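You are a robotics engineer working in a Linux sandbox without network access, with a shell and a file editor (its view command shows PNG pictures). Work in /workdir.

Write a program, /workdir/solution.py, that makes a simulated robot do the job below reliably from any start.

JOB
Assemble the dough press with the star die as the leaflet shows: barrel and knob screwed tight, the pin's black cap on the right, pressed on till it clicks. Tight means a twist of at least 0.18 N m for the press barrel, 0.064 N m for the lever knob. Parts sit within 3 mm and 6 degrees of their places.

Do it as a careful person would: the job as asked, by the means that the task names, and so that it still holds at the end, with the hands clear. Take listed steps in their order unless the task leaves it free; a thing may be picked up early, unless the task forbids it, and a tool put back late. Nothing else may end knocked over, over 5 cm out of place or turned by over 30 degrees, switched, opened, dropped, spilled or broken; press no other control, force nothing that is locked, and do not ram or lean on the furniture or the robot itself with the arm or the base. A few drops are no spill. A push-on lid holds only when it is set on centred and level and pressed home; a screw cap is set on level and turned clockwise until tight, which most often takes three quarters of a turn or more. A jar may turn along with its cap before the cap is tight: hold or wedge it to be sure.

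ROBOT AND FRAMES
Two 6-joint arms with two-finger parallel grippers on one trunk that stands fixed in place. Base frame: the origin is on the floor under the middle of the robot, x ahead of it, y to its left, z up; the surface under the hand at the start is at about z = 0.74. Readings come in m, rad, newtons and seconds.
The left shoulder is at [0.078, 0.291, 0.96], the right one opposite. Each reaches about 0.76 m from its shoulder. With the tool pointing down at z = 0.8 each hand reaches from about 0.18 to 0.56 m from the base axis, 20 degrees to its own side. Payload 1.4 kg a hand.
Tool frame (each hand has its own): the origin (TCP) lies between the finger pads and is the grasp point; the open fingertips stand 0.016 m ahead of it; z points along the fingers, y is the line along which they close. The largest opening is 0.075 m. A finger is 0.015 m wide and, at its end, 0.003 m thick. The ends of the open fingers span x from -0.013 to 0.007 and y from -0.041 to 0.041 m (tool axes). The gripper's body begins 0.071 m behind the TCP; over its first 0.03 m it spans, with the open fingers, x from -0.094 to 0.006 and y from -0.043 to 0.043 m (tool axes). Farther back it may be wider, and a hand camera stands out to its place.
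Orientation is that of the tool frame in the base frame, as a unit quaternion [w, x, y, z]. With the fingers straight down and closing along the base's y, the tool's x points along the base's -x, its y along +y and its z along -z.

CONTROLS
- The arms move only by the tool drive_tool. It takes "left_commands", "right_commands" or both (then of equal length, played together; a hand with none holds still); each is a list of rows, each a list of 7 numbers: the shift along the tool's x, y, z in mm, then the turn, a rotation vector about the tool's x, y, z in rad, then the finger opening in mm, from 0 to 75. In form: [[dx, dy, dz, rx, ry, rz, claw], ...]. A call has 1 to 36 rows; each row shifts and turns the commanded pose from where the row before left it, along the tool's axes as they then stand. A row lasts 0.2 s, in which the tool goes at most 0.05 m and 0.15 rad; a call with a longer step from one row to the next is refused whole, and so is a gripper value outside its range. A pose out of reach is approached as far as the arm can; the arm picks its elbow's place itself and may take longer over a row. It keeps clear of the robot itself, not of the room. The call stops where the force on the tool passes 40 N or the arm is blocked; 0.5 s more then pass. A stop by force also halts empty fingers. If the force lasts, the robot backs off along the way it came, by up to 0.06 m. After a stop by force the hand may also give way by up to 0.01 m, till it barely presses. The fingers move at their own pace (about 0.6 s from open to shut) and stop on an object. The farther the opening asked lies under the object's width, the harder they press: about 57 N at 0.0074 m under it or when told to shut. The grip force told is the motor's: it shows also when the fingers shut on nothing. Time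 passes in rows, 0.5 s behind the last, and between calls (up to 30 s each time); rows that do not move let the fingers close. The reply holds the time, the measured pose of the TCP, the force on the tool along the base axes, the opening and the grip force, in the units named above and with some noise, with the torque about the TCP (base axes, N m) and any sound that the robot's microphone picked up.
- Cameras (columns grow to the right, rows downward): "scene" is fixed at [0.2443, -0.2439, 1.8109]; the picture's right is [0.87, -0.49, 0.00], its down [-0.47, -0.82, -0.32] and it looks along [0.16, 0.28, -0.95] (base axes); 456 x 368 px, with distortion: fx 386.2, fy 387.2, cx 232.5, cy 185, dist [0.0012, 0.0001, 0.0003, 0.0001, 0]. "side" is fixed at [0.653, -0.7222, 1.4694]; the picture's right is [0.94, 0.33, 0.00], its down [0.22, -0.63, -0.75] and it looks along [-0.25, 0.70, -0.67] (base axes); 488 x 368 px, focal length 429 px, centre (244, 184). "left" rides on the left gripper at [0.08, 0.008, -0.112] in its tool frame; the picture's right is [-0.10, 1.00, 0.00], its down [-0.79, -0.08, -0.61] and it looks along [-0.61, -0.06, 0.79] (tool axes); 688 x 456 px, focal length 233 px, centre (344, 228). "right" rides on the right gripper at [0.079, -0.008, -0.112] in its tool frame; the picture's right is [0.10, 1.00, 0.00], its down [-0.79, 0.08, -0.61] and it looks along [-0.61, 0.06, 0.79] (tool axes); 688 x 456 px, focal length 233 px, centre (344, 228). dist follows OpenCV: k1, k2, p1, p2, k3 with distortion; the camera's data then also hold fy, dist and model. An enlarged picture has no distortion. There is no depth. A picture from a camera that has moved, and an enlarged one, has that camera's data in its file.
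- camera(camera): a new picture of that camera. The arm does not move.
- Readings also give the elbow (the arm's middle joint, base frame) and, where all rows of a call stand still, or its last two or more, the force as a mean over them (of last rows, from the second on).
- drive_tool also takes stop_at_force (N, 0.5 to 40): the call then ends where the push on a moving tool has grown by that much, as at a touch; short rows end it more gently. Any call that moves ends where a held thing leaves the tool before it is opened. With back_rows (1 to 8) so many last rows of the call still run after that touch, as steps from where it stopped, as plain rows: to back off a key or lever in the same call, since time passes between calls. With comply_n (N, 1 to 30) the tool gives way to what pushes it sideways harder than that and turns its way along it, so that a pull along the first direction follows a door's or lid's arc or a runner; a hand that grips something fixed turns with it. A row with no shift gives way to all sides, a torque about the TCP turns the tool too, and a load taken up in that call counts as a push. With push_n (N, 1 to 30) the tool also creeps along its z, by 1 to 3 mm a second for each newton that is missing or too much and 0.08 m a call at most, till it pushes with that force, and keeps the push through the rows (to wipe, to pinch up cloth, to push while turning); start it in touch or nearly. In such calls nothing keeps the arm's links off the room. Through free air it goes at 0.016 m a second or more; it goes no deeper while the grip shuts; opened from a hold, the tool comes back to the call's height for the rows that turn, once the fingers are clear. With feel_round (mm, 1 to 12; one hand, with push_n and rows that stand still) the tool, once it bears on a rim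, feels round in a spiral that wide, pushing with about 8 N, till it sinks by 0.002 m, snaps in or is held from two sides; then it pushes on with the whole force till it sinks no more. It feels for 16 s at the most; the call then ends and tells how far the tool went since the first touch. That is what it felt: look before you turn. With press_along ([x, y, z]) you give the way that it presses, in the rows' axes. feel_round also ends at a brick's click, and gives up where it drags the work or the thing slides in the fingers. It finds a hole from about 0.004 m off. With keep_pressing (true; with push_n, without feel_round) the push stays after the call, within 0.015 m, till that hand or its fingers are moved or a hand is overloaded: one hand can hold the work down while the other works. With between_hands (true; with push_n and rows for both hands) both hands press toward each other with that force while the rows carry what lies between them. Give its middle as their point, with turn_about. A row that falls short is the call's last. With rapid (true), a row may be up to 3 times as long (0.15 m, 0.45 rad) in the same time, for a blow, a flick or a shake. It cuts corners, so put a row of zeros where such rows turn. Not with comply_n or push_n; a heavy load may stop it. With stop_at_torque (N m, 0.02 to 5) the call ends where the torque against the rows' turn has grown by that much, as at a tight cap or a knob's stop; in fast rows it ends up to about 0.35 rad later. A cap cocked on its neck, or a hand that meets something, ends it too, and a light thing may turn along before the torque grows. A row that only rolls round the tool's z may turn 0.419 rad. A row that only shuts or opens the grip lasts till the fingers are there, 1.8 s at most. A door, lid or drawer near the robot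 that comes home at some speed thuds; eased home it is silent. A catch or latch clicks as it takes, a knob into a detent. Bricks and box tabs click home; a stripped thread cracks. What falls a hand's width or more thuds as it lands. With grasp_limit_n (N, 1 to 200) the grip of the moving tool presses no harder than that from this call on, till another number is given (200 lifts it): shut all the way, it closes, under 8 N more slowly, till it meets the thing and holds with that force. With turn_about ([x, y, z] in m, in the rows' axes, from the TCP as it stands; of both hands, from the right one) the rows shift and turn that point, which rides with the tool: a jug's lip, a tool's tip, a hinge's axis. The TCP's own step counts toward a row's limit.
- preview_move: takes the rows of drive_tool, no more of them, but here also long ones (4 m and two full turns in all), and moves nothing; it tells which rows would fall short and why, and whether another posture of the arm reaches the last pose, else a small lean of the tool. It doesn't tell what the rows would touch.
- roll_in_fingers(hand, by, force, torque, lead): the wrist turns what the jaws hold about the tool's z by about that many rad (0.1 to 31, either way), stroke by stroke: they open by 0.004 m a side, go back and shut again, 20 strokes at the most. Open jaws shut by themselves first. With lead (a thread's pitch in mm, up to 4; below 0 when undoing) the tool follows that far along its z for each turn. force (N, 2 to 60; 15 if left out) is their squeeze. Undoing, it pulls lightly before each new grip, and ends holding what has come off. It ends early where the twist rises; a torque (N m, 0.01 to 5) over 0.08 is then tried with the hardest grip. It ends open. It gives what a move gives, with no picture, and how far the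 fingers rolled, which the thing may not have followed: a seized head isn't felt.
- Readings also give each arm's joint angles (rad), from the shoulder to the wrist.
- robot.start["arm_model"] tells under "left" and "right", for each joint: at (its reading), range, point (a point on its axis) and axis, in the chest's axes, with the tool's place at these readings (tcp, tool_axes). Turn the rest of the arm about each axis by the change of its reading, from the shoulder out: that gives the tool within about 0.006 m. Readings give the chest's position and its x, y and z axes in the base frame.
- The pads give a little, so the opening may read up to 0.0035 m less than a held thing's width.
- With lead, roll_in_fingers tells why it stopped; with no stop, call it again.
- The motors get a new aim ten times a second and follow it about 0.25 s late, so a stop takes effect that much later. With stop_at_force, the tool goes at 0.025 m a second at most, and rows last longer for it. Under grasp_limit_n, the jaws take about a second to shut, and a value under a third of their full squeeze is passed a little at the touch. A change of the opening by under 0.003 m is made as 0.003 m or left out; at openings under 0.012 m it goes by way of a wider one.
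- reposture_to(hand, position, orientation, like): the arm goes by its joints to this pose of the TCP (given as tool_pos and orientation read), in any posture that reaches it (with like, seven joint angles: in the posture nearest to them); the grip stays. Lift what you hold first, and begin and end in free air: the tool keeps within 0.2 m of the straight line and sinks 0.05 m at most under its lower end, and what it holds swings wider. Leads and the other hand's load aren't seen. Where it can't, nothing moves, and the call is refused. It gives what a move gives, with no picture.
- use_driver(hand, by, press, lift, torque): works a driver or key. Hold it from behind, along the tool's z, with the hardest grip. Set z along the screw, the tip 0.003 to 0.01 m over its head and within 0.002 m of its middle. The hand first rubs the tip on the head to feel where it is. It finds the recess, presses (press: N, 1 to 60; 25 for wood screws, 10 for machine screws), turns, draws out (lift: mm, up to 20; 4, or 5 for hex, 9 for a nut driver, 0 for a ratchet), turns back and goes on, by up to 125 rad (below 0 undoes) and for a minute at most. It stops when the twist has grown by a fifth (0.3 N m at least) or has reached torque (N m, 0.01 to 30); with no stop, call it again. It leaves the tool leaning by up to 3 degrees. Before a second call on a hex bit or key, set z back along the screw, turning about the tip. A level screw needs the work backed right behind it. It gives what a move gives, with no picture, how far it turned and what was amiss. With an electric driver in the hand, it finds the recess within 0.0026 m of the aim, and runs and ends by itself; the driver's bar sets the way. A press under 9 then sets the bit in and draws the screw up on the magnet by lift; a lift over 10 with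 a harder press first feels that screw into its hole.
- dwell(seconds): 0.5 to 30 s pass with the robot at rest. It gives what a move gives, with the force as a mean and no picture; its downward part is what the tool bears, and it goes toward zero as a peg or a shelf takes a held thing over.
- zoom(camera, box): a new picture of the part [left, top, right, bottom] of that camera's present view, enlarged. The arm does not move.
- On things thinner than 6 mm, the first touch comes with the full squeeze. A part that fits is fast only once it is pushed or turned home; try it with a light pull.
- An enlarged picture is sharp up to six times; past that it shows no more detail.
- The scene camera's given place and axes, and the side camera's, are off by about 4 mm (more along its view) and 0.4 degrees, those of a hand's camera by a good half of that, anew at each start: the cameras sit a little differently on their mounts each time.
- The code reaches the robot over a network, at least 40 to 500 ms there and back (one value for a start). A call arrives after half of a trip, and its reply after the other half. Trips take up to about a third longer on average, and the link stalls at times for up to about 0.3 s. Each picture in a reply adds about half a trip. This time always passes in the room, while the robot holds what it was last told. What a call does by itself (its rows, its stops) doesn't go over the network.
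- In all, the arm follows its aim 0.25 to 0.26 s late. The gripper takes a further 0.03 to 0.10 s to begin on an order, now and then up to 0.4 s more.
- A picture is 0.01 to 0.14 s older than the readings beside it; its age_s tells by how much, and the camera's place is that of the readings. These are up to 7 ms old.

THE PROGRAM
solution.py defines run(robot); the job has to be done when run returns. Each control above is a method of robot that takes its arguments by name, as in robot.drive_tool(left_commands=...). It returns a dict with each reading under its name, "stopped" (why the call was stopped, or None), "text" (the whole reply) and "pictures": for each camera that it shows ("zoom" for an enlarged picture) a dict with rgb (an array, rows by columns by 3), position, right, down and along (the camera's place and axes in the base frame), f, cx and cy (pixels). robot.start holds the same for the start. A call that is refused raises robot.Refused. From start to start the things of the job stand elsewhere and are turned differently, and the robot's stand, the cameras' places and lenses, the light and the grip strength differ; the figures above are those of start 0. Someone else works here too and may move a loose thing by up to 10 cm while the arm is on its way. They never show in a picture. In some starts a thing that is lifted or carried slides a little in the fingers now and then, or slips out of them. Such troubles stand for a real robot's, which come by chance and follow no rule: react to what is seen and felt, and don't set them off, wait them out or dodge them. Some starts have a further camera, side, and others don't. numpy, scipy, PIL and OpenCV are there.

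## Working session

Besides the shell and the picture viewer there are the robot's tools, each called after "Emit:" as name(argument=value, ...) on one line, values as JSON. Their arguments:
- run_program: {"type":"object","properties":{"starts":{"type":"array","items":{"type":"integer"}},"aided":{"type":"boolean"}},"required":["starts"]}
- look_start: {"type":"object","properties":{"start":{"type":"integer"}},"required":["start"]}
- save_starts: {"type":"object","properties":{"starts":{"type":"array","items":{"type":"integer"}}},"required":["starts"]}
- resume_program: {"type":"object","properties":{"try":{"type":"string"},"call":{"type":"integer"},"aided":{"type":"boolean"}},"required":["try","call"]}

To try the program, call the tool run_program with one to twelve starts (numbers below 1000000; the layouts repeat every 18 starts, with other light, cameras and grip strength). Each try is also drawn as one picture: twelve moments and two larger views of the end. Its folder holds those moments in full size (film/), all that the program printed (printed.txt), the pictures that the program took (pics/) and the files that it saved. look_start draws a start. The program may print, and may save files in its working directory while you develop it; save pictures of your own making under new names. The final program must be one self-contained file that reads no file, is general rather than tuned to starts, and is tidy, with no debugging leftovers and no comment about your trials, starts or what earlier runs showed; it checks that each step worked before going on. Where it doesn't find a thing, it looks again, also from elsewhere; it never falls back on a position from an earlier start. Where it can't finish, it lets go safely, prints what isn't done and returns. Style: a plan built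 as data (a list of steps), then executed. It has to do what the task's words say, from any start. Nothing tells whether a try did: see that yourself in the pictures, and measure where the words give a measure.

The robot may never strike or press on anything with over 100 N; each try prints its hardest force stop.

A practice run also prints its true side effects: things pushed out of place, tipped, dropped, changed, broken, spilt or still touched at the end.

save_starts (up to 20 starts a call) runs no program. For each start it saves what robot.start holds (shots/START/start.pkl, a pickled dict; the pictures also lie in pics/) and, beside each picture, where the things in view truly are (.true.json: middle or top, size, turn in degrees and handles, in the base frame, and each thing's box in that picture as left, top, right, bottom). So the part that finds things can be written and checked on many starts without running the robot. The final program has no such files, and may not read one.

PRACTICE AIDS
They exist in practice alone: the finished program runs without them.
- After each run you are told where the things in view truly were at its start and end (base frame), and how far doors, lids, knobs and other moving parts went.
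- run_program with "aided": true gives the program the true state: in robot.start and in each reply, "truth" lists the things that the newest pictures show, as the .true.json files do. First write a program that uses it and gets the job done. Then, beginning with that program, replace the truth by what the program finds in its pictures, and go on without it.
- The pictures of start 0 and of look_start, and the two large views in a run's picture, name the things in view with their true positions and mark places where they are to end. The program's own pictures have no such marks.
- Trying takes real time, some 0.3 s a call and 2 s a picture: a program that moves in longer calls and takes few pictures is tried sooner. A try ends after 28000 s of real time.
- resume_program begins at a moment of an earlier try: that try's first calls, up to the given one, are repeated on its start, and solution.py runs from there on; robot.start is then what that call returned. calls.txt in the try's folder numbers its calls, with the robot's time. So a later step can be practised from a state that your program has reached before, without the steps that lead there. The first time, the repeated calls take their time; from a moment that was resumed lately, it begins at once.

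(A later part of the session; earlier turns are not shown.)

```bash
cd /workdir; cat src/g_cell.py
```

```text
# ---------------------------------------------------------------- moving and looking

# The postures in which an arm is out of the other one's way, and out of the scene camera's sight of the table.
PARKED = {hand: joints_for(hand, shift(225, 335 * side, 1010) @ down(0, 5 * DEG)) for hand, side in SIDES.items()}
TUCKED = {hand: joints_for(hand, shift(112, 180 * side, 1010) @ down(-66 * DEG * side)) for hand, side in SIDES.items()}


class Cell:
    """The robot and what it knows of the things before it.

    A familiar thing, once seen, may have toppled when it is found anew; till that is looked into, it is unsure.
    Mirages are places where a closer look did not bear a finding out.
    """

    def __init__(self, robot):
        self.robot, self.calibration = robot, Calibration()
        self.arms = {hand: Arm(hand, robot.start, self.calibration) for hand in SIDES}
        self.table_colours = {name: View(picture).table for name, picture in robot.start["pictures"].items()}
        self.loose, self.mounted, self.doubted, self.lost_stand = {}, {}, set(), True
        self.familiar, self.unsure, self.mirages = set(), set(), []
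        self.backdrop, self.clutter, self.reserved, self.inland = Backdrop(), [], [], np.zeros(GRID.shape[:2])
        self.random, self.troubles, self.heard = np.random.default_rng(0), 0, ""

    @property
    def stand(self):
        return self.calibration.stand()

    def other(self, arm):
        return next(other for other in self.arms.values() if other is not arm)

    def holder(self, name):
        return next((arm for arm in self.arms.values() if arm.part == name), None)

    def knows(self, name):
        if name == "stand":
            return not self.lost_stand
        return name in self.loose or name in self.mounted or self.holder(name) is not None

    def bodies(self, without=()):
        """The parts that no hand holds. Loose ones are known in the base frame, mounted ones in the stand's."""
        poses = {"stand": self.stand, **self.loose, **{name: self.stand @ at for name, at in self.mounted.items()}}
        return [Body(SHAPES[name], at) for name, at in poses.items() if name not in without and not self.holder(name)]

    def clearance(self, arm, joints, gap=None, load=None, without=(), later=False):
        """For each posture, the free space to the things around and that to the table; later, an idle arm is parked."""
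        balls, other = arm.balls(joints, gap, load), self.other(arm)
        flat = balls.reshape(-1, 4)
        gaps = [thing.gaps(flat) for thing in self.bodies(without) + self.clutter + [self.backdrop, ROOM]]
        gaps.append(other.gaps(flat, PARKED[other.hand] if later and not other.engaged else None))
        return np.min(gaps, 0).reshape(balls.shape[:2]).min(1), (balls[..., 2] - balls[..., 3]).min(1) - TABLE_Z

    # ------------------------------------------------------------ moves

    def drive(self, aims, **options):
        """Plays aims for one arm or both, a row each; returns why it was stopped, if it was."""
        if not all(np.isfinite(path).all() and joint_room(path).min() > -0.15 for path in aims.values()):
            raise Trouble("a move leads out of reach")
        aims = {arm: arm.paced(path) for arm, path in aims.items()}
        count = max(map(len, aims.values()))
        aims = {arm: np.r_[path, np.repeat(path[-1:], count - len(path), 0)] for arm, path in aims.items()}
        for first in range(0, count, 36):
            pieces = {arm: path[first:first + 36] for arm, path in aims.items()}
            reply = self.robot.drive_tool(**{arm.hand + "_commands": arm.rows(piece) for arm, piece in pieces.items()}, **options)
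            self.take_in(reply)
            for arm, piece in pieces.items():
                arm.aim = piece[-1]
                if reply["stopped"]:
                    arm.aim, arm.adrift = arm.joints, True
                    arm.lag.doubt_bias()
            if reply["stopped"]:
                return reply["stopped"]
        return None

    def take_in(self, reply):
        self.heard += reply["text"]
        for arm in self.arms.values():
            if arm.hand + "_tool_pos" in reply:
                arm.read(reply)

    def realign(self, arm):
        """Tells an arm in free air to stay where it is, which makes its aim known exactly."""
        arm.aim, arm.adrift, tool = arm.joints, False, tool_at(arm.hand, arm.joints)
        with suppress(self.robot.Refused):
            self.take_in(self.robot.reposture_to(hand=arm.hand, position=(tool[:3, 3] / 1000).tolist(), like=list(arm.readings),
                                                 orientation=np.roll(Rotation.from_matrix(tool[:3, :3]).as_quat(), 1).tolist()))
            arm.lag.forget_bias()

    def move(self, arm, path, knock=0.0, free=False):
        """Follows postures; a slow move through free air also tells how the joints lag."""
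        before, (aims, signs) = arm.joints, arm.lead(path, knock)
        stopped = self.drive({arm: aims})
        if stopped:
            raise Trouble(f"the {arm.hand} arm was stopped: {stopped}")
        if free:
            self.check_arrival(arm, path[-1])
            arm.lag.learn(signs, arm.joints - before, arm.aim - arm.joints)

    def glide(self, arm, tool, pace=3.0, about=(0, 0, 0), free=True):
        self.move(arm, arm.line(tool, pace, about), 0.004, free)

    def settle(self, arm, tool, within=1.5, about=(0, 0, 8)):
        """Goes straight to a pose in free air until a point of the tool is near enough; returns how far off it is."""
        def off():
            return np.linalg.norm((carry(arm.tool, about) - carry(tool, about)) * [1, 1, 0.7])

        if off() > 20:
            self.move(arm, arm.line(blend(arm.tool, tool, 1 - 9 / off()), 12, about), free=True)
        for _ in range(4):
            self.glide(arm, tool, about=about)
            if off() < within:
                break
        return off()

    def relax(self, arm):
        """Takes the strain out of an arm."""
        self.drive({arm: np.linspace(arm.aim, arm.joints + arm.lag.at(0), 4)[1:]})

    def set_claw(self, arm, claw, **options):
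        arm.claw = claw
        self.drive({arm: np.array([arm.aim])}, **options)

    def is_free(self, arm, postures, ends):
        """Whether a path keeps its distance, which may be less near its ends."""
        path = np.r_[postures[:1], eased(arm.hand, postures, 14.0)]
        if joint_room(path).min() < min(0.02, joint_room(postures[[0, -1]]).min() - 1e-6):
            return False
        way = 14.0 * np.arange(len(path))
        need = np.minimum(np.minimum(ends[0] + 0.1 * way, ends[1] + 0.1 * way[::-1]) - 3, 16)
        return all((np.minimum(*self.clearance(arm, path[i::4], load=arm.load)) >= need[i::4]).all()
                   for i in range(min(4, len(path))))

    def retreats(self, arm, posture, count):
        """Random postures that lie back along the fingers and up from a given one."""
        tool = self.calibration.frames(arm.hand, posture)[-1]
        return arm.joints_for(np.array([shift(z=up) @ tool @ shift(z=-back) for up, back in self.random.uniform(0, 90, (count, 2))]))

    def route(self, arm, start, goal):
        """Postures to pass through on a free way between two postures, or None."""
        ends = np.minimum(*self.clearance(arm, np.array([start, goal]), load=arm.load))
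        if self.is_free(arm, np.array([start, goal]), ends):
            return np.array([start, goal])
        for count, size, retreat in ((1, 0.12, 0), (2, 0.12, 0), (0, 0, 1), (1, 0.3, 0), (1, 0.2, 1), (2, 0.25, 0), (2, 0.4, 1)):
            shares = np.sort(self.random.uniform(-0.1, 1.1, (150, count, 1)), 1).clip(0, 1)
            vias = start + shares * (goal - start) + size * (self.random.normal(size=(150, count, 6)) - [0, 0.8, 0, 0.6, 0, 0])
            if retreat:
                vias = np.concatenate([self.retreats(arm, start, 150)[:, None], vias, self.retreats(arm, goal, 150)[:, None]], 1)
            routes = sorted((np.r_[[start], via, [goal]] for via in vias if joint_room(via).min() > 0.05),
                            key=lambda postures: np.linalg.norm(np.diff(postures, axis=0) * [2, 2, 1.5, 1, 1, 0.7], axis=1).sum())
            for postures in routes[:70]:
                if (np.minimum(*self.clearance(arm, postures[1:-1], load=arm.load)).min() > 14
                        and self.is_free(arm, postures, ends)):
                    return postures
        return None

    def go(self, arm, goal):
        """Moves by the joints along a free way, which may lead through the arm's parking place; a load goes slowly."""
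        arm.exit = None
        if arm.adrift:
            self.realign(arm)
        if self.other(arm).gaps(arm.balls(goal, load=arm.load)[0]).min() > 0:
            for stops in ([arm.joints, goal], [arm.joints, PARKED[arm.hand], goal]):
                routes = [self.route(arm, a, b) for a, b in zip(stops, stops[1:])]
                if all(route is not None for route in routes):
                    self.move(arm, np.concatenate([eased(arm.hand, route, 18.0 if arm.part else 38.0) for route in routes]))
                    return self.check_arrival(arm, goal, 25.0)
        raise Trouble(f"no free way for the {arm.hand} arm")

    def check_arrival(self, arm, goal, within=16.0):
        off = np.linalg.norm((tool_at(arm.hand, goal) - tool_at(arm.hand, arm.joints))[:3, 3])
        if off > within or np.abs(arm.aim - arm.joints).max() > 0.09:
            self.realign(arm)
            raise Trouble(f"the {arm.hand} arm did not get where it was sent")

    def rest(self, arm, postures):
        """Takes an arm out of the way."""
        if np.abs(arm.joints - postures[arm.hand]).max() > 0.1:
            self.go(arm, postures[arm.hand])

    def travel(self, arm, tool):
        """Goes to a tool pose; an idle arm makes way."""
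        goal, other = arm.joints_for(tool), self.other(arm)
        if joint_room(goal) < 0:
            raise Trouble("a place is out of reach")
        ahead = arm.balls(np.linspace(arm.joints, goal, 8), load=arm.load).reshape(-1, 4)
        if not other.engaged and other.gaps(ahead + [0, 0, 0, 15]).min() < ROOMY:
            try:
                self.rest(other, PARKED)
            except Trouble:
                self.rest(arm, PARKED)
                self.rest(other, PARKED)
        self.go(arm, goal)

    # ------------------------------------------------------------ looks

    def picture(self, camera, whole=None, points=None, most=3.0):
        """A new view from a camera; given its whole view and some points, enlarged on these."""
        if points is not None:
            pixels = whole.pixels(points)
            low, high = np.clip(pixels.min(0), 0, whole.size), np.clip(pixels.max(0), 0, whole.size)
            size = whole.size * max(((high - low) / whole.size).max(), 1 / most)
            if size[0] < 0.85 * whole.size[0]:
                corner = np.clip((low + high - size) / 2, 0, whole.size - size)
                box = [int(v) for v in (*corner, *(corner + size))]
                return View(self.robot.zoom(camera=camera, box=box)["pictures"]["zoom"], self.table_colours[camera])
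        return View(self.robot.camera(camera=camera)["pictures"][camera], self.table_colours[camera])

    def blank_view(self, arm):
        view = View(self.robot.start["pictures"][arm.hand], self.table_colours[arm.hand])
        view.at = self.calibration.camera(arm)
        return view

    def look(self, arm, bodies=None, margin=12.0, most=3.0):
        """A view from a hand's camera, enlarged on some bodies."""
        view = self.picture(arm.hand, self.blank_view(arm), bodies and around(bodies, margin), most)
        view.at = self.calibration.camera(arm)
        return view

    def hiding(self, without):
        """All that may hide a part from a camera."""
        hands = [Body(hand_shapes(arm.gap), arm.tool) for arm in self.arms.values()]
        loads = [Body(arm.load.shapes, arm.tool @ arm.load.at) for arm in self.arms.values() if arm.load and arm.part not in without]
        return self.bodies(without) + hands + loads

    def sight(self, arm, view, shapes, place, own_doubt, without, least=0.0, surprises=()):
        """Fits shapes whose pose is a function of the calibration's state, and learns from it. Returns the pose or None.

        While the fit is poor, it is tried anew with each of some surprises added to the calibration's covariance.
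        """
        def relative(state):
            return invert(self.calibration.camera(arm, state)) @ place(state)

        view.at = self.calibration.camera(arm)
        body, hiding, best = Body(shapes, place(self.calibration.state)), self.hiding(without), None
        for count, surprise in enumerate((0.0, *surprises)):
            doubt = self.calibration.doubt(relative, surprise) + own_doubt
            fit = Fit([view], body, root(doubt), hiding, start=1.2 * self.random.normal(size=6) if count > 2 else 0.0)
            if fit.good and fit.support > least and np.linalg.norm(fit.amounts) < (5.5 if count else np.inf):
                best, least = (fit, doubt, surprise), fit.support + 0.1
                if fit.support > 0.78:
                    break
        if best is None:
            return None
        fit, doubt, surprise = best
        seen = invert(view.at) @ fit.at
        self.calibration.learn(relative, seen, doubt, fit.remaining, surprise)
        view.at = self.calibration.camera(arm)
        return view.at @ seen

    def see_stand(self, arm, view=None, widely=False):
        """The stand's pose as a hand's camera sees it; widely allows for a hand that is far from where it is thought."""
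        slight, great = self.calibration.surprise(4), self.calibration.surprise(2, arm.hand)
        for margin, least, surprises in ((12, 0.72, [slight]), (26, 0.55, [slight] + ([great] * 7 if widely else [3 * slight]))):
            view = view or self.look(arm, [Body(SHAPES["stand"], self.stand)], margin)
            seen = self.sight(arm, view, SHAPES["stand"], self.calibration.stand, spread(0.3, 0.2), ["stand"], least, surprises)
            if seen is not None:
                return seen
            view = None
        self.lost_stand = True
        raise Trouble("the stand is not where it was")

    def see_loose(self, arm, name):
        """Measures where a loose thing rests, as this hand sees it."""
        at = self.loose[name]
        body = showing(name, at)
        middle = on_table(*body.corners().mean(0)[:2])
        for doubt in (5.0, 13.0):
            modes = freedom((doubt, doubt, 0), (0, 0, doubt), invert(at) @ middle)
            view = self.look(arm, [body], 2.5 * doubt + 6)
            seen = self.sight(arm, view, body.shapes, lambda state: at, modes.T @ modes, [name])
            if seen is not None:
                moved = seen @ invert(at) @ middle
                self.loose[name] = on_table(*moved[:2, 3], yaw_of(moved)) @ invert(middle) @ at
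                if self.is_reversed(name, view, seen):
                    self.loose[name] = self.loose[name] @ REVERSED
                    raise Trouble("the lever lies the other way round")
                return self.loose[name]
        self.mirages.append((name, self.loose.pop(name)))
        raise Trouble(f"the {name} is not where it was")

    def see_mounted(self, arm, name, stand, view=None, looser=0.0):
        """Measures how a part sits on the stand, as just seen by this hand; False if it is not seen there.

        A looser search also follows the way on which the part comes out.
        """
        at, (shifts, tilts) = stand @ self.mounted[name], PLAY[name]
        bodies = [Body(SHAPES[name], at @ shift(*count * STEPS_OUT.get(name, 5 * EZ))) for count in range(4 if looser else 1)]
        view = view or self.look(arm, bodies, 10 + 3 * looser)
        hinge = invert(SEATS[name]) @ shift(*PIVOT) if name == "lever" else None
        modes = freedom(np.add(shifts, looser), np.add(tilts, 1.5 * looser), hinge)
        fit = max((Fit([view], body, modes, self.hiding([name])) for body in bodies), key=lambda fit: fit.merit)
        if fit.good:
            self.mounted[name] = invert(stand) @ (fit.at @ REVERSED if self.is_reversed(name, view, fit.at) else fit.at)
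        return fit.good

    def is_reversed(self, name, view, at):
        """Whether a view shows the stud of the unpinned lever at the other end than its pose has it."""
        if name != "lever" or "pin" in self.mounted:
            return False
        own, other = (stud_evidence(view, end, self.hiding([name])) for end in (at, at @ REVERSED))
        return other > max(own + 0.7, 0.15)

    def see_load(self, arm):
        """Measures how the held part sits in the fingers; False if it is not seen there."""
        load, hiding, best = arm.load, self.hiding([arm.part]), None
        body = Body(load.shapes, arm.tool @ load.at)
        for doubt in (1.0, 3.0, 7.0):
            view = self.look(arm, [body], 6 * doubt + 4, 5.0)
            modes = freedom((min(2 * doubt, 8), 1.5, min(2 * doubt, 8)), (0.7, 2 * doubt, 0.7), invert(load.at))
            fit = Fit([view], body, modes, hiding)
            best = fit if fit.likely and (best is None or fit.support > best.support + 0.05) else best
            if best and best.support > 0.6 and (doubt > 1 or np.abs(best.amounts).max() < 2):
                break
        else:  # It may have swung far about the line on which the fingers close.
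            modes = freedom((5, 1.5, 5), (0.7, 6, 0.7), invert(load.at))
            swung = [shift(z=-4) @ arm.tool @ turn(EY, angle * DEG) @ load.at for angle in range(-36, 37, 12)]
            fit = max((Fit([view], Body(load.shapes, at), modes, hiding) for at in swung), key=lambda fit: fit.merit)
            best = fit if fit.good and fit.support > max(0.55, best.support + 0.1 if best else 0) else best
        if best:
            load.at = invert(arm.tool) @ best.at
        return best is not None
```

```bash
cd /workdir; cat src/h_survey.py src/i_grips.py
```

```text
# ---------------------------------------------------------------- finding things

GRID = np.stack(np.meshgrid(np.arange(150.0, 901, 5), np.arange(-480.0, 481, 5), [TABLE_Z], indexing="ij"), -1)[:, :, 0]


def on_grid(values, places):
    """The values of the grid's cells at some places, or 0 beyond it."""
    cells = ((places[..., :2] - GRID[0, 0, :2])[..., ::-1] / 5).astype(np.float32)
    found = cv2.remap(values.astype(np.float32), cells.reshape(len(cells), -1, 2), None, cv2.INTER_LINEAR)
    return found.reshape(places.shape[:-1])


def disc(radius):
    return cv2.getStructuringElement(cv2.MORPH_ELLIPSE, (2 * radius + 1,) * 2)


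class Backdrop:
    """The boards that lean back behind the work: for each y of the grid, the x at which they meet the table."""

    def __init__(self):
        self.foot = np.full(GRID.shape[1], GRID[-1, 0, 0])

    def beyond(self, points):
        return points[..., 0] - np.interp(points[..., 1], GRID[0, :, 1], self.foot)

    def gaps(self, balls):
        return np.minimum(0.82 * (0.7 * (balls[:, 2] - TABLE_Z) - self.beyond(balls)) - balls[:, 3], ROOMY)


class Scan:
    """A whole view from one camera, in which things are sought."""

    def __init__(self, cell, arm=None):
        self.cell, self.arm = cell, arm
        self.view = cell.look(arm) if arm else cell.picture("scene")
        self.features = self.view.features(cv2.GaussianBlur(self.view.rgb, (0, 0), 0.6))
        self.open = np.ones(self.features.shape[:2], np.uint8)
        for hider in (other for other in cell.arms.values() if other is not arm):
            balls = hider.balls(hider.joints, load=hider.load)[0]
            depths = (balls[:, :3] - self.view.eye) @ self.view.at[:3, 2]
            for pixel, radius, depth in zip(self.view.pixels(balls[:, :3]), balls[:, 3], depths):
                if depth > 60:
                    cv2.circle(self.open, tuple(pixel.astype(int).tolist()), int(self.view.f[0] * (radius + 10) / depth), 0, -1)
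        if arm:
            self.open[self.covered([Body(hand_shapes(arm.gap), arm.tool)], 4)] = 0
        self.bare, self.within = self.table_top()

    def covered(self, bodies, margin, paints=PAINTS):
        """The pixels that those shapes of some bodies cover which have one of these paints."""
        mask = np.zeros_like(self.open)
        for body, shape in ((body, shape) for body in bodies for shape in body.shapes if shape.paint in paints):
            points = carry(body.at, shape.balls()[:, :3] if isinstance(shape, Turned) else shape.corners)
            cv2.fillConvexPoly(mask, cv2.convexHull(self.view.pixels(points).clip(-3000, 3000).round().astype(np.int32)), 1)
        return cv2.dilate(mask, disc(margin)) > 0

    def like(self, paint):
        return likeness(self.features, PAINT_VALUES[PAINT_INDEX[paint]], 0.55).astype(np.float32)

    def from_above(self, image):
        return cv2.remap(image.astype(np.float32), self.view.pixels(GRID).astype(np.float32), None, cv2.INTER_LINEAR) > 0.5

    def table_top(self):
        """The cells of the grid that show bare table, and those that lie within its edges."""
        red, blue, light = np.moveaxis(self.features, -1, 0)
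        bare = self.from_above((blue - red > -0.14) & (np.maximum(np.abs(red), np.abs(blue)) < 0.22) & (light > -0.7) & (self.open > 0))
        count, labels, stats, _ = cv2.connectedComponentsWithStats(cv2.erode(bare.astype(np.uint8), disc(3)))
        points = np.argwhere((labels > 0) & (stats[labels, cv2.CC_STAT_AREA] > 300))[:, ::-1]
        within = np.zeros(bare.shape, np.uint8)
        if len(points):
            cv2.fillConvexPoly(within, cv2.convexHull(points.astype(np.int32)), 1)
        return bare, cv2.dilate(within, disc(2)) > 0

    def map_backdrop(self):
        shown = self.from_above(self.open * ~self.covered(self.cell.bodies(), 2))
        pale = self.from_above(self.like("white")) & ~self.bare & shown & (GRID[..., 0] > 560) & (GRID[..., 1] < 300)
        board = cv2.morphologyEx(cv2.morphologyEx(pale.astype(np.uint8), cv2.MORPH_OPEN, disc(1)), cv2.MORPH_CLOSE, disc(2))
        count, labels, stats, _ = cv2.connectedComponentsWithStats(board)
        board = (stats[labels, cv2.CC_STAT_AREA] > 500) & (labels > 0)
        foot = np.where(board, GRID[..., 0], GRID[-1, 0, 0]).min(0)
        self.cell.backdrop.foot = minimum_filter1d(median_filter(foot, 15), 17) - 3

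    def map_clutter(self):
        """Takes whatever else stands on the table for a prism as high as the parts are."""
        cell = self.cell
        shown = self.from_above(self.open * ~self.covered(cell.bodies(), 3))
        occupied = shown & self.within & ~self.bare & (cell.backdrop.beyond(GRID) < -10)
        count, labels = cv2.connectedComponents(cv2.morphologyEx(occupied.astype(np.uint8), cv2.MORPH_OPEN, disc(3)))
        outlines = [GRID[cv2.dilate((labels == label).astype(np.uint8), disc(2)) > 0] for label in range(1, count)]
        cell.clutter = [Body([Convex("white", np.r_[points, points + 66 * EZ])], np.eye(4))
                        for points in (points[ConvexHull(points[:, :2]).vertices] for points in outlines)]
        edged = np.pad((self.within & self.from_above(self.open)).astype(np.uint8), 1)
        cell.inland = np.maximum(cell.inland, 5 * cv2.distanceTransform(edged, cv2.DIST_L2, 5)[1:-1, 1:-1])

    def patches(self, name, like):
        """The pixels in the middle of the likeliest patches of a thing's paint."""
        size = np.ptp(telltale(name).corners, axis=0)[:2].prod() ** 0.5
        blur = max(0.3 * size * self.view.f[0] / (self.view.eye[2] - TABLE_Z), 1.0)
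        heap = cv2.GaussianBlur(like, (0, 0), blur) - 0.7 * cv2.GaussianBlur(like, (0, 0), 2.5 * blur)
        peaks = np.argwhere((heap == cv2.dilate(heap, disc(int(2 * blur)))) & (heap > max(0.06, 0.3 * heap.max())))
        return peaks[np.argsort(-heap[tuple(peaks.T)])[:4], ::-1]

    def match(self, body, paint, like, others):
        """Slides a body over the table to where its paint best covers a patch; returns how well, and the pose."""
        pixels = self.view.pixels(body.corners())
        middle, step = (pixels.min(0) + pixels.max(0)) / 2, max(np.ptp(pixels, axis=0).max() / 30, 0.7)
        grid = middle + step * np.stack(np.meshgrid(*[np.arange(-32, 33)] * 2), -1)
        _, number, paints = self.view.cast([body] + others, grid[14:-14, 14:-14].reshape(-1, 2))
        mask = ((number >= 0) & (number < len(body.shapes)) & (paints == PAINT_INDEX[paint])).reshape(37, 37).astype(np.float32)
        patch = cv2.remap(like, grid.astype(np.float32), None, cv2.INTER_LINEAR)
        merits = cv2.matchTemplate(patch, 1.8 * mask - 0.8 * cv2.dilate(mask, disc(3)), cv2.TM_CCORR) / max(mask.sum(), 20)
        best = np.array(np.unravel_index(merits.argmax(), merits.shape))[::-1] - 14
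        a, b = self.view.at_height([middle, middle + step * best], body.corners()[:, 2].mean())
        return merits.max(), shift(*b - a) @ body.at

    def support(self, pixel, height):
        """The pose of the spot, on the table or on the stand's base, under a point that is seen at some height."""
        x, y, _ = place = self.view.at_height(pixel, TABLE_Z + BASE_TOP + height)
        if self.cell.knows("stand") and (np.abs(carry(invert(self.cell.stand), place)[:2]) < BASE_HALF).all():
            return on_table(x, y) @ shift(z=BASE_TOP)
        return on_table(*self.view.at_height(pixel, TABLE_Z + height)[:2])

    def guesses(self, name):
        """Poses that a thing may have, the likeliest first."""
        cell, paint = self.cell, telltale(name).paint
        others = cell.bodies([name] + ([] if cell.knows("stand") else ["stand", *cell.mounted]))
        alike = [other for other, value in PAINTS.items() if likeness(np.array(value), PAINT_VALUES[PAINT_INDEX[paint]]) > 0.2]
        like = self.like(paint) * self.open * ~self.covered(others, 1, alike)
        places = self.view.at_height(np.stack(np.meshgrid(*map(np.arange, self.view.size)), -1), TABLE_Z + 15)
        like *= on_grid((self.within | (cell.inland > 0)).astype(np.float32), places) * (cell.backdrop.beyond(places) < 5)
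        pixels, found = self.patches(name, like), []
        if name == "block" and "pin" in cell.loose:
            pixels = np.r_[pixels, [self.view.pixels(carry(cell.loose["pin"], (0, 0, 17)))]]
        for pixel, rest in itertools.product(pixels, RESTS[name] + TOPPLED.get(name, []) * (name in cell.familiar)):
            middle = middle_of(name, rest)
            spot = self.support(pixel, middle[2])
            yaws = [0] if is_round(name, rest) else np.arange(0, 90 if name == "block" else 360, 15) * DEG
            tried = [self.match(showing(name, spot @ turn(EZ, yaw) @ shift(*-middle[:2]) @ rest), paint, like, others) for yaw in yaws]
            merits = np.array([merit for merit, _ in tried])
            found += [tried[i] for i in np.flatnonzero(merits == maximum_filter1d(merits, 7, mode="wrap"))]
        mirages = [at for seen, at in cell.mirages if seen == name and not self.arm]
        found = [(merit, at) for merit, at in found if not any(is_near(name, at, mirage) for mirage in mirages)]
        least = max([0.2] + [0.6 * merit for merit, _ in found])
        return [at for merit, at in sorted(found, key=lambda pair: -pair[0])[:14] if merit > least]

    def locate(self, name):
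        """The pose of a thing, made out in enlarged views of its likeliest places, or None."""
        cell, best, view = self.cell, None, None
        riders = cell.mounted if name == "stand" else {}
        for at in self.guesses(name):
            body = showing(name, at)
            if view is None or not view.inside(view.pixels(body.corners())).all():
                view = cell.look(self.arm, [body], 30) if self.arm else cell.picture("scene", self.view, around([body], 30), 5.0)
            others = cell.hiding([name, *riders]) + [Body(SHAPES[rider], at @ seat) for rider, seat in riders.items()]
            fit = Fit([view], body, on_its_support(body, 4.0, 6.0), others)
            if fit.good and fit.merit > 0.42 and (best is None or fit.merit > best.merit):
                best = fit
        return best and best.at

    def presence(self, name):
        """From 0 to 1: how well a loose thing still shows in its place; 1 if that place is hidden."""
        body = showing(name, self.cell.loose[name])
        if not self.view.inside(self.view.pixels(body.corners().mean(0))) or not self.open[self.covered([body], 0)].all():
            return 1.0
        cover, shown = self.view.cover(body, self.cell.bodies([name]))
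        return cover if shown > 0.6 else 1.0

    def update(self, wary=False):
        """Seeks whatever is unknown or has left its place; if wary, also what may have shifted."""
        cell = self.cell
        for name, presence in [(name, self.presence(name)) for name in cell.loose]:
            if presence < 0.2:
                del cell.loose[name]
            elif wary and presence < 0.7 and (at := self.locate(name)) is not None and not is_near(name, at, cell.loose[name]):
                cell.loose[name] = at
                cell.unsure.add(name)
        for name in RESTS:
            at = None if cell.knows(name) or (cell.lost_stand and name != "stand") else self.locate(name)
            if at is not None and name == "stand":
                cell.calibration.set_stand(at, 5.0)
                cell.lost_stand = False
            elif at is not None:
                cell.loose[name] = at
                (cell.unsure if name in cell.familiar else cell.familiar).add(name)


def middle_of(name, at):
    return carry(at, telltale(name).corners.mean(0))


def is_near(name, a, b):
    return np.linalg.norm(middle_of(name, a) - middle_of(name, b)) < 14


def viewpoints(cell, arm, target, distances=(110, 150, 200)):
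    """Free tool poses from which a hand's camera sees a place, and their postures."""
    heading = np.arctan2(target[1] - 300 * SIDES[arm.hand], target[0] - 60)
    tools = np.array([shift(*target) @ down(heading + yaw * DEG, pitch * DEG, lean * DEG) @ shift(20, 0, -distance)
                      for yaw, pitch, lean, distance in itertools.product(range(-45, 46, 15), range(0, 51, 10), (-20, 0, 20), distances)])
    joints = arm.joints_for(tools)
    tools = tools[(joint_room(joints) > 0.15) & (np.abs(np.nan_to_num(joints[:, 5])) < 1.3)]
    if len(tools):
        tools = tools[np.minimum(*cell.clearance(arm, arm.joints_for(tools), later=True)) > 24]
    return tools, arm.joints_for(tools)


LOOKOUTS = [(380, 60), (400, 260), (560, 130)]


def overview(cell, wary=False):
    """Takes in the scene camera's view, with the hands out of its way."""
    for arm in sorted(cell.arms.values(), key=lambda arm: not arm.part):
        with suppress(Trouble):
            cell.rest(arm, PARKED if arm.part else TUCKED)
    scan = Scan(cell)
    if not cell.inland.any():
        scan.map_backdrop()
    scan.update(wary)
    if cell.knows("stand") and not any(arm.part for arm in cell.arms.values()):
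        scan.map_backdrop()
        scan.map_clutter()


def survey(cell, wanted):
    """Finds everything with the scene camera; the hands' cameras go on to seek those wanted things that it misses."""
    overview(cell, wary=True)
    for (x, y), arm in itertools.product(LOOKOUTS, cell.arms.values()):
        if arm.part or all(map(cell.knows, wanted)):
            continue
        tools, joints = viewpoints(cell, arm, (x, y * SIDES[arm.hand], TABLE_Z + 90), (170, 220))
        high = tools[:, 2, 3] > TABLE_Z + POST_TOP + 40
        if high.any():
            with suppress(Trouble):  # Another lookout may serve.
                cell.travel(arm, tools[high][np.argmax(joint_room(joints[high]) + cell.random.normal(0, 0.1, high.sum()))])
            Scan(cell, arm).update()
            overview(cell)
    missing = [name for name in wanted if not cell.knows(name)]
    if missing:
        cell.mirages.clear()
        raise Trouble("not found: " + ", ".join(missing))


HOLES = {"cap": [UPRIGHT], "knob": [UPRIGHT], "barrel": [],
         "lever": [shift(8 * side, 72, 11) @ turn(EY, -90 * DEG * side) for side in (1, -1)]}


def hole_evidence(view, at, others):
    """Positive if a view shows a dark hole that leads along a pose's z, negative if it should but does not."""
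    facing = at[:3, 2] @ unit(at[:3, 3] - view.eye)
    hole, rim = (view.pixels(carry(at, np.concatenate([along_circle(r, 1.0)[0] for r in radii]))) for radii in ((1.5, 2.7), (7,)))
    if facing < 0.2 or not view.inside(rim).all() or view.cast(others, hole)[0].min() < np.linalg.norm(at[:3, 3] - view.eye):
        return 0.0
    inner, outer = (colour_features(view.sample(pixels[None])[0])[:, 2] for pixels in (hole, rim))
    return (np.clip((np.percentile(outer, 30) - inner.mean()) / 0.2, 0, 2) - 0.7) * min(2 * facing, 1)


def stud_evidence(view, at, others):
    """Positive if a view shows the stud of a lever at this pose, negative if it should but does not."""
    bar, stud = (Body([shape], at) for shape in SHAPES["lever"])
< truncated lines 261-271 >
...e(view, fit.at @ hole, others) for hole in HOLES[name])
                     + 0.3 * (name == "lever" and stud_evidence(view, fit.at, others)) for fit in fits])


def examine(cell, name):
    """Makes out from several sides how a part lies that may have toppled."""
    found, rests = cell.loose[name], RESTS[name] + TOPPLED[name]
    spot, middle = found @ invert(nearest_rest(name, found)), middle_of(name, found)
    turnings = 30 if name in ("cap", "knob") else 2
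    poses = [spot @ turn(EZ, 2 * np.pi * i / turnings) @ rest for rest in rests for i in range(1 if is_round(name, rest) else turnings)]
    marks, sights = 0.1 * (np.arange(len(poses)) == 0), [EZ]
    for _ in range(4):
        choices = [(arm, tool) for arm in cell.arms.values() if not arm.part for tool in viewpoints(cell, arm, middle, (70, 110))[0]]
        if not choices:
            raise Trouble(f"no way to look at the {name}")
        ways = unit([(tool @ arm.mount)[:3, 3] - middle for arm, tool in choices])
        index = np.argmax(cdist(ways, sights).min(1) + np.abs(ways @ found[:3, 2]) + cell.random.normal(0, 0.03, len(ways)))
        cell.travel(*choices[index])
        sights.append(ways[index])
        marks = marks + rate_poses(cell, cell.look(choices[index][0], [Body(SHAPES[name], found)], 25), name, poses, found)
        found = poses[marks.argmax()]
    cell.loose[name] = found
    if found[2, 2] > 0.99:
        cell.unsure.discard(name)


# ---------------------------------------------------------------- how the parts are held

ROLLS = turns(EZ, np.arange(24) * -15 * DEG)
HOVER = 45.0
ACROSS = [sign * tilt for tilt in range(45, 136, 15) for sign in (1, -1)]


def holds(width, point, depth, tilts, liked=25, headings=(0,), leans=(0,), dislike=0.0):
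    """Ways to hold a part: the middle of the pads, depth along the fingers, meets a point of it."""
    return [(shift(*point) @ down(heading * DEG, tilt * DEG, lean * DEG) @ shift(2.5, 0, -depth), width,
             dislike + (0.15 if liked is None else 0.003 * abs(tilt - liked)))
            for tilt, heading, lean in itertools.product(tilts, headings, leans)]


class Handling:
    """The ways to hold a part; those of makeshift only serve to shift it on the table.

    The fingers open wider than the part by spare on the table, and by play at the stand.
    """

    def __init__(self, ways, makeshift=(), squeeze=30.0, lift=HOVER, spare=26.0, play=12.0, rolls=ROLLS):
        self.holds, self.widths, self.dislike = map(np.array, zip(*ways, *makeshift))
        self.proper = np.arange(len(self.holds)) < len(ways)
        self.squeeze, self.lift, self.rolls = squeeze, lift, rolls
        self.wide, self.slack = min(self.widths[0] + spare, OPEN), self.widths[0] + play


HANDLING = {
    "dish": Handling(holds(54, (0, 0, 14), 6, range(0, 51, 10)) + holds(54, (0, 0, 15), 9, range(0, 51, 10), dislike=0.08), squeeze=25.0),
    "die": Handling(holds(43, (0, 0, 11.5), 12, range(0, 46, 5), liked=15)),
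    "barrel": Handling(holds(49.5, (0, 0, 50), 4, range(-60, 141, 10))
                       + holds(49.5, (0, 0, 46), 11, range(-60, 141, 10), dislike=0.05), spare=15.0),
    "piston": Handling(holds(24, (0, 0, 67.5), 8, range(0, 101, 10)), holds(35, (0, 0, 25), 9, ACROSS, liked=None), spare=30.0),
    "lever": Handling([way for y in (0, 20, -20) for way in
                       holds(16, (0, y, 11.5), 9, range(-20, 41, 10), headings=(90, -90), dislike=0.006 * abs(y))],
                      holds(8, STUD + 6 * EZ, 12, (15, 30), headings=range(0, 360, 30), dislike=0.25)
                      + holds(8, STUD + 11.5 * EZ, 12, (45, 50, 55, 60, 75, 90, 105), headings=(0, 180), dislike=0.1)
                      + [(shift(z=11) @ turn(EY, side * DEG) @ hold, width, dislike) for side in (90, -90) for hold, width, dislike in
                         holds(22, (0, 0, 1), 10, range(-15, 46, 15), headings=(90, -90))
                         + holds(22, (0, 0, 4.5), 11, range(0, 46, 15), headings=(90, -90), leans=(17, -17), dislike=0.3)],
                      squeeze=45.0, rolls=ROLLS[:1]),
    "pin": Handling(holds(22, (0, 0, 63), 10, [*range(0, 56, 5), 65, 75, 85]),
                    holds(22, (0, 0, 62), 11, ACROSS, liked=None), squeeze=60.0, lift=60.0, play=22.0),
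    "cap": Handling(holds(22, (0, 0, 11), 10, range(0, 46, 5)) + holds(22, (0, 0, 10), 12, range(60, 91, 10)),
                    holds(22, (0, 0, 9), 12, [*ACROSS, 150, -150], liked=None), squeeze=60.0),
    "knob": Handling(holds(34, (0, 0, 18), 8, range(0, 61, 10), liked=15),
                     holds(34, (0, 0, 17), 9, range(70, 351, 10), liked=None), spare=20.0),
    "stand": Handling(holds(35.6, (0, 79.4, 158), 2, range(-45, 76, 15), liked=0, headings=(0, 180))
                      + holds(40.6, (0, 76, 176), 2, range(-45, 76, 15), liked=0, headings=(90, -90), dislike=0.1)
                      + holds(35.6, (0, 79.4, 125), 3, range(45, 91, 15), liked=45, headings=(0, 180), dislike=0.25),
                      squeeze=60.0, lift=55.0, rolls=ROLLS[:1]),
    "post": Handling([way for z in (105, 120, 135) for way in
                      holds(35.6, (0, 79.4, z), 3, range(20, 101, 10), liked=55, headings=(180,))],
                     squeeze=40.0, spare=22.0, rolls=ROLLS[:1]),
    "press": Handling([(shift(z=70) @ down(0, tilt * DEG) @ shift(-5.5, 0, -16), 0, 0.003 * tilt) for tilt in range(10, 51, 10)]),
    "nudge": Handling([(shift(0, -2.3, 10) @ down(90 * DEG, tilt * DEG) @ turn(EZ, roll * DEG) @ shift(z=-16), 0, 0.003 * abs(tilt - 40))
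                       for tilt in range(25, 66, 10) for roll in (90, -90)], rolls=ROLLS[:1]),
}

# How the parts are let go on the table, the surest way first. Those that lean then drop into the nearest rest.
PUT_DOWN_AS = {name: [UPRIGHT] for name in SEATS} | {
    "barrel": RESTS["barrel"], "piston": RESTS["piston"], "lever": [UPRIGHT, *TOPPLED["lever"]], "pin": RESTS["pin"][1:],
    "cap": [resting("cap", tilt) for tilt in (0, 90, 110)], "knob": [resting("knob", tilt) for tilt in (0, 15, 90, 42)]}
PROPPED = {"pin": [resting("pin", 60)]}


def comfort(*postures):
    """A mark for a set of postures: positive if all of them keep clear of the joints' ends."""
    room = np.min([joint_room(joints) for joints in postures], 0)
    bent = np.nan_to_num(np.abs(postures[0][..., 4:]) @ [0.06, 0.04])
    return np.where(room > 0.07, 0.5 + np.minimum(room, 0.35) - bent, 0.0)


def backed(tools, back, straddling=True):
    """Tool poses that stand back by a vector; fingers that straddle a thing do not shift along the line on which they close."""
    out, closing = tools.copy(), tools[..., :3, 1]
    out[..., :3, 3] += back - straddling * (closing * back).sum(-1, keepdims=True) * closing
    return out


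def rate_stances(cell, arm, tools, back, gap, without=(), tries=24):
    """Marks for tool poses (holds by rolls) that are reached along a line from back; 0 where one cannot be."""
    flat = tools.reshape(-1, 4, 4)
    postures = [arm.joints_for(backed(flat, back * share, gap > 0)) for share in (0, 0.4, 1)]
    marks = comfort(*postures) * (carry_balls(flat, HAND_BALLS) @ [0, 0, 1, -1] > TABLE_Z).all(1)
    rank = np.argsort(np.argsort(-marks.reshape(tools.shape[:2]), 1), 1).ravel()
    marks[rank >= tries] = 0
    for joints in postures:
        left = np.flatnonzero(marks > 0)
        if len(left):
            around, above = cell.clearance(arm, joints[left], gap, without=without, later=True)
            marks[left] = np.where((around > 2) & (above > 1), marks[left] - 0.012 * np.maximum(12 - around, 0) / 2, 0)
    return marks.reshape(tools.shape[:2])


LANDMARKS = np.array([(0, 79, z) for z in range(30, 191, 20)] + list(itertools.product((-31, 31), (-38, 12), [66]))
                     + list(itertools.product((-55, 55), (-107, 0, 107), [20])), float)


def sight_of_stand(cell, arm, tools):
    """A factor on the marks of tool poses, which is less than 1 where little of the stand is before the hand's camera."""
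    local = carry(np.linalg.inv(tools.reshape(-1, 4, 4) @ arm.mount) @ cell.stand, LANDMARKS)
    seen = (np.abs(local[..., :2]) < arm.field * local[..., 2:]).all(2).sum(1)
    return np.minimum(0.65 + 0.07 * seen, 1).reshape(tools.shape[:-2])


class Stances:
    """For a part at a pose, the best tool pose and its mark for each arm and hold.

    The tool must also be able to turn the part clockwise by sweep steps. After troubles, the marks vary by chance.
    """

    def __init__(self, cell, name, at, back, gap, without=(), tries=24, sweep=0, hand=None, watching=False):
        handling, self.at, self.gap = HANDLING[name], at, gap
        tools = at @ handling.rolls[None] @ handling.holds[:, None]
        marks = np.array([rate_stances(cell, arm, tools, back, gap, without, tries)
                          if hand in (None, arm.hand) and arm.part in (None, name) else np.zeros(tools.shape[:2])
                          for arm in cell.arms.values()])
        marks = np.min([np.roll(marks, -i, 2) for i in range(sweep + 1)], 0)
        marks *= 1 - 0.05 * min(cell.troubles, 4) * cell.random.random(marks.shape)
        if watching:
            marks *= [sight_of_stand(cell, arm, tools) for arm in cell.arms.values()]
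        self.marks = np.where(marks.max(2) > 0, marks.max(2) - handling.dislike, 0)
        self.tools = tools[np.arange(len(tools)), marks.argmax(2)]


def pick_stances(cell, name):
    """The stances for taking a loose part; the fingers open less where there is no other way."""
    handling = HANDLING[name]
    for gap in (handling.wide, handling.widths.max() + 9):
        stances = Stances(cell, name, cell.loose[name], handling.lift * EZ, gap)
        if stances.marks.max() > 0:
            break
    return stances


def stances_at_stand(cell, name, at, back, gap, **options):
    """The stances for a pose and a way back from it that are given in the stand's frame."""
    return Stances(cell, name, cell.stand @ at, cell.stand[:3, :3] @ back, gap, watching=True, **options)


def best_stance(cell, purpose, name, at, back, gap, **options):
    """The best arm for work at a pose in the stand's frame, and its tool pose relative to that one."""
    def plan():
        stances = stances_at_stand(cell, name, at, back, gap, **options)
        index = np.unravel_index(stances.marks.argmax(), stances.marks.shape)
        if stances.marks[index] <= 0:
            return None
        return list(cell.arms.values())[index[0]], invert(stances.at) @ stances.tools[index]

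    return planned(purpose, plan)


def in_the_way(cell, name):
    """What a part that is put down has to keep clear of, the way of the dish into the stand included."""
    lane = Body([Block("white", (-45, 45), (-170, -100), (0, 60))], cell.stand)
    return cell.bodies([name]) + cell.clutter + cell.reserved + [cell.backdrop, ROOM] + [lane] * ("dish" not in cell.mounted)


def free_spots(cell, name, radius):
    """Places where a part can be put down for a new grip: one near each arm and one between them."""
    grid = np.array(list(itertools.product(range(290, 561, 15), range(-330, 331, 15), [TABLE_Z + 12])), float)
    room = np.min([thing.gaps(points_as_balls(grid, radius + 25.0)) for thing in in_the_way(cell, name)], 0)
    room = np.minimum(room, on_grid(cell.inland, grid) - radius - 40)
    reach = np.array([np.hypot(grid[:, 0] - 60, grid[:, 1] - 300 * side) for side in SIDES.values()])
    strains = [np.abs(reach[0] - 350), np.abs(reach[1] - 350), reach.max(0) - 350]
    return [grid[np.argmax(np.minimum(room, 20) + 10 * np.minimum(room + 12, 0) - 0.25 * strain), :2] for strain in strains]


def resting_places(cell, name, rests):
    """The stances at poses in which a part can be put down, each with the marks for taking it up again there."""
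    radius = {"lever": 60, "barrel": 35, "pin": 35, "piston": 30}.get(name, 22)
    things, places = in_the_way(cell, name), []
    for (x, y), rest in itertools.product(free_spots(cell, name, radius), rests):
        settled = nearest_rest(name, rest)
        for yaw in [0] if is_round(name, rest) else np.arange(0, 360, 30 if name in ("cap", "knob") else 20) * DEG:
            spot = on_table(x, y, yaw)
            if min(thing.gaps(Body(SHAPES[name], spot @ rest).balls()).min() for thing in things) > 10:
                stances = [Stances(cell, name, spot @ at, HOVER * EZ, HANDLING[name].wide, [name], tries=2)
                           for at in ([rest] if np.allclose(rest, settled) else [rest, settled])]
                place = stances[0]
                place.settled, place.onward = spot @ settled, stances[-1].marks
                place.trust = 0.75 if name == "barrel" or rest is rests[0] else 0.6
                places.append(place)
    return places


class Haul:
    """One arm's way with a part: the hold, the tool poses at both ends, and where it rests if this is not yet its seat."""

    def __init__(self, cell, name, start, end, marks, rest=None):
        index = np.unravel_index(marks.argmax(), marks.shape)
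        self.name, self.arm, self.hold, self.mark = name, list(cell.arms.values())[index[0]], index[1], marks.max()
        self.start, self.gap = (start.tools[index], start.gap) if start else (None, None)
        self.end, self.rest = end.tools[index], rest


def plan_haul(cell, name, seat=None, rests=None):
    """The next haul that brings a part to the stances at its seat, by way of up to two rests; with no seat, to any rest."""
    handling, holder = HANDLING[name], cell.holder(name)
    if holder:
        start, first = None, np.outer([arm is holder for arm in cell.arms.values()], np.arange(len(handling.holds)) == holder.hold)
    elif name in cell.loose:
        start = pick_stances(cell, name)
        first = start.marks
    else:
        raise Trouble(f"the {name} is lost")
    hauls, onward = [], seat.marks * handling.proper if seat else np.ones(first.shape)
    if first.max() <= 0 or onward.max() <= 0:
        return None
    if seat:
        hauls.append(Haul(cell, name, start, seat, np.minimum(first, onward) * (0.1 if holder and is_askew(holder) else 1)))
        if hauls[0].mark > 0.4:
            return hauls[0]
    rests = resting_places(cell, name, rests or PUT_DOWN_AS[name])
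    for _ in range(2 if seat else 1):
        through = [np.minimum(rest.marks, np.minimum(rest.onward, onward).max()) * rest.trust for rest in rests]
        hauls += [Haul(cell, name, start, rest, np.minimum(first, marks), rest) for rest, marks in zip(rests, through)]
        onward = np.max(through + [onward], 0)
    return max((haul for haul in hauls if haul.mark > 0), key=lambda haul: haul.mark, default=None)


def is_askew(arm):
    """Whether a held part has slid far from its hold."""
    hold = HANDLING[arm.part].holds[arm.hold]
    grip = invert(arm.load.at)
    if arm.part == "lever":
        return np.linalg.norm(step_between(hold, grip) * [1, 1, 1, 30, 30, 30]) > 10
    return abs(grip[2, 3] - hold[2, 3]) > 7 or angle_between(grip[2, :3], hold[2, :3]) > 18 * DEG
```

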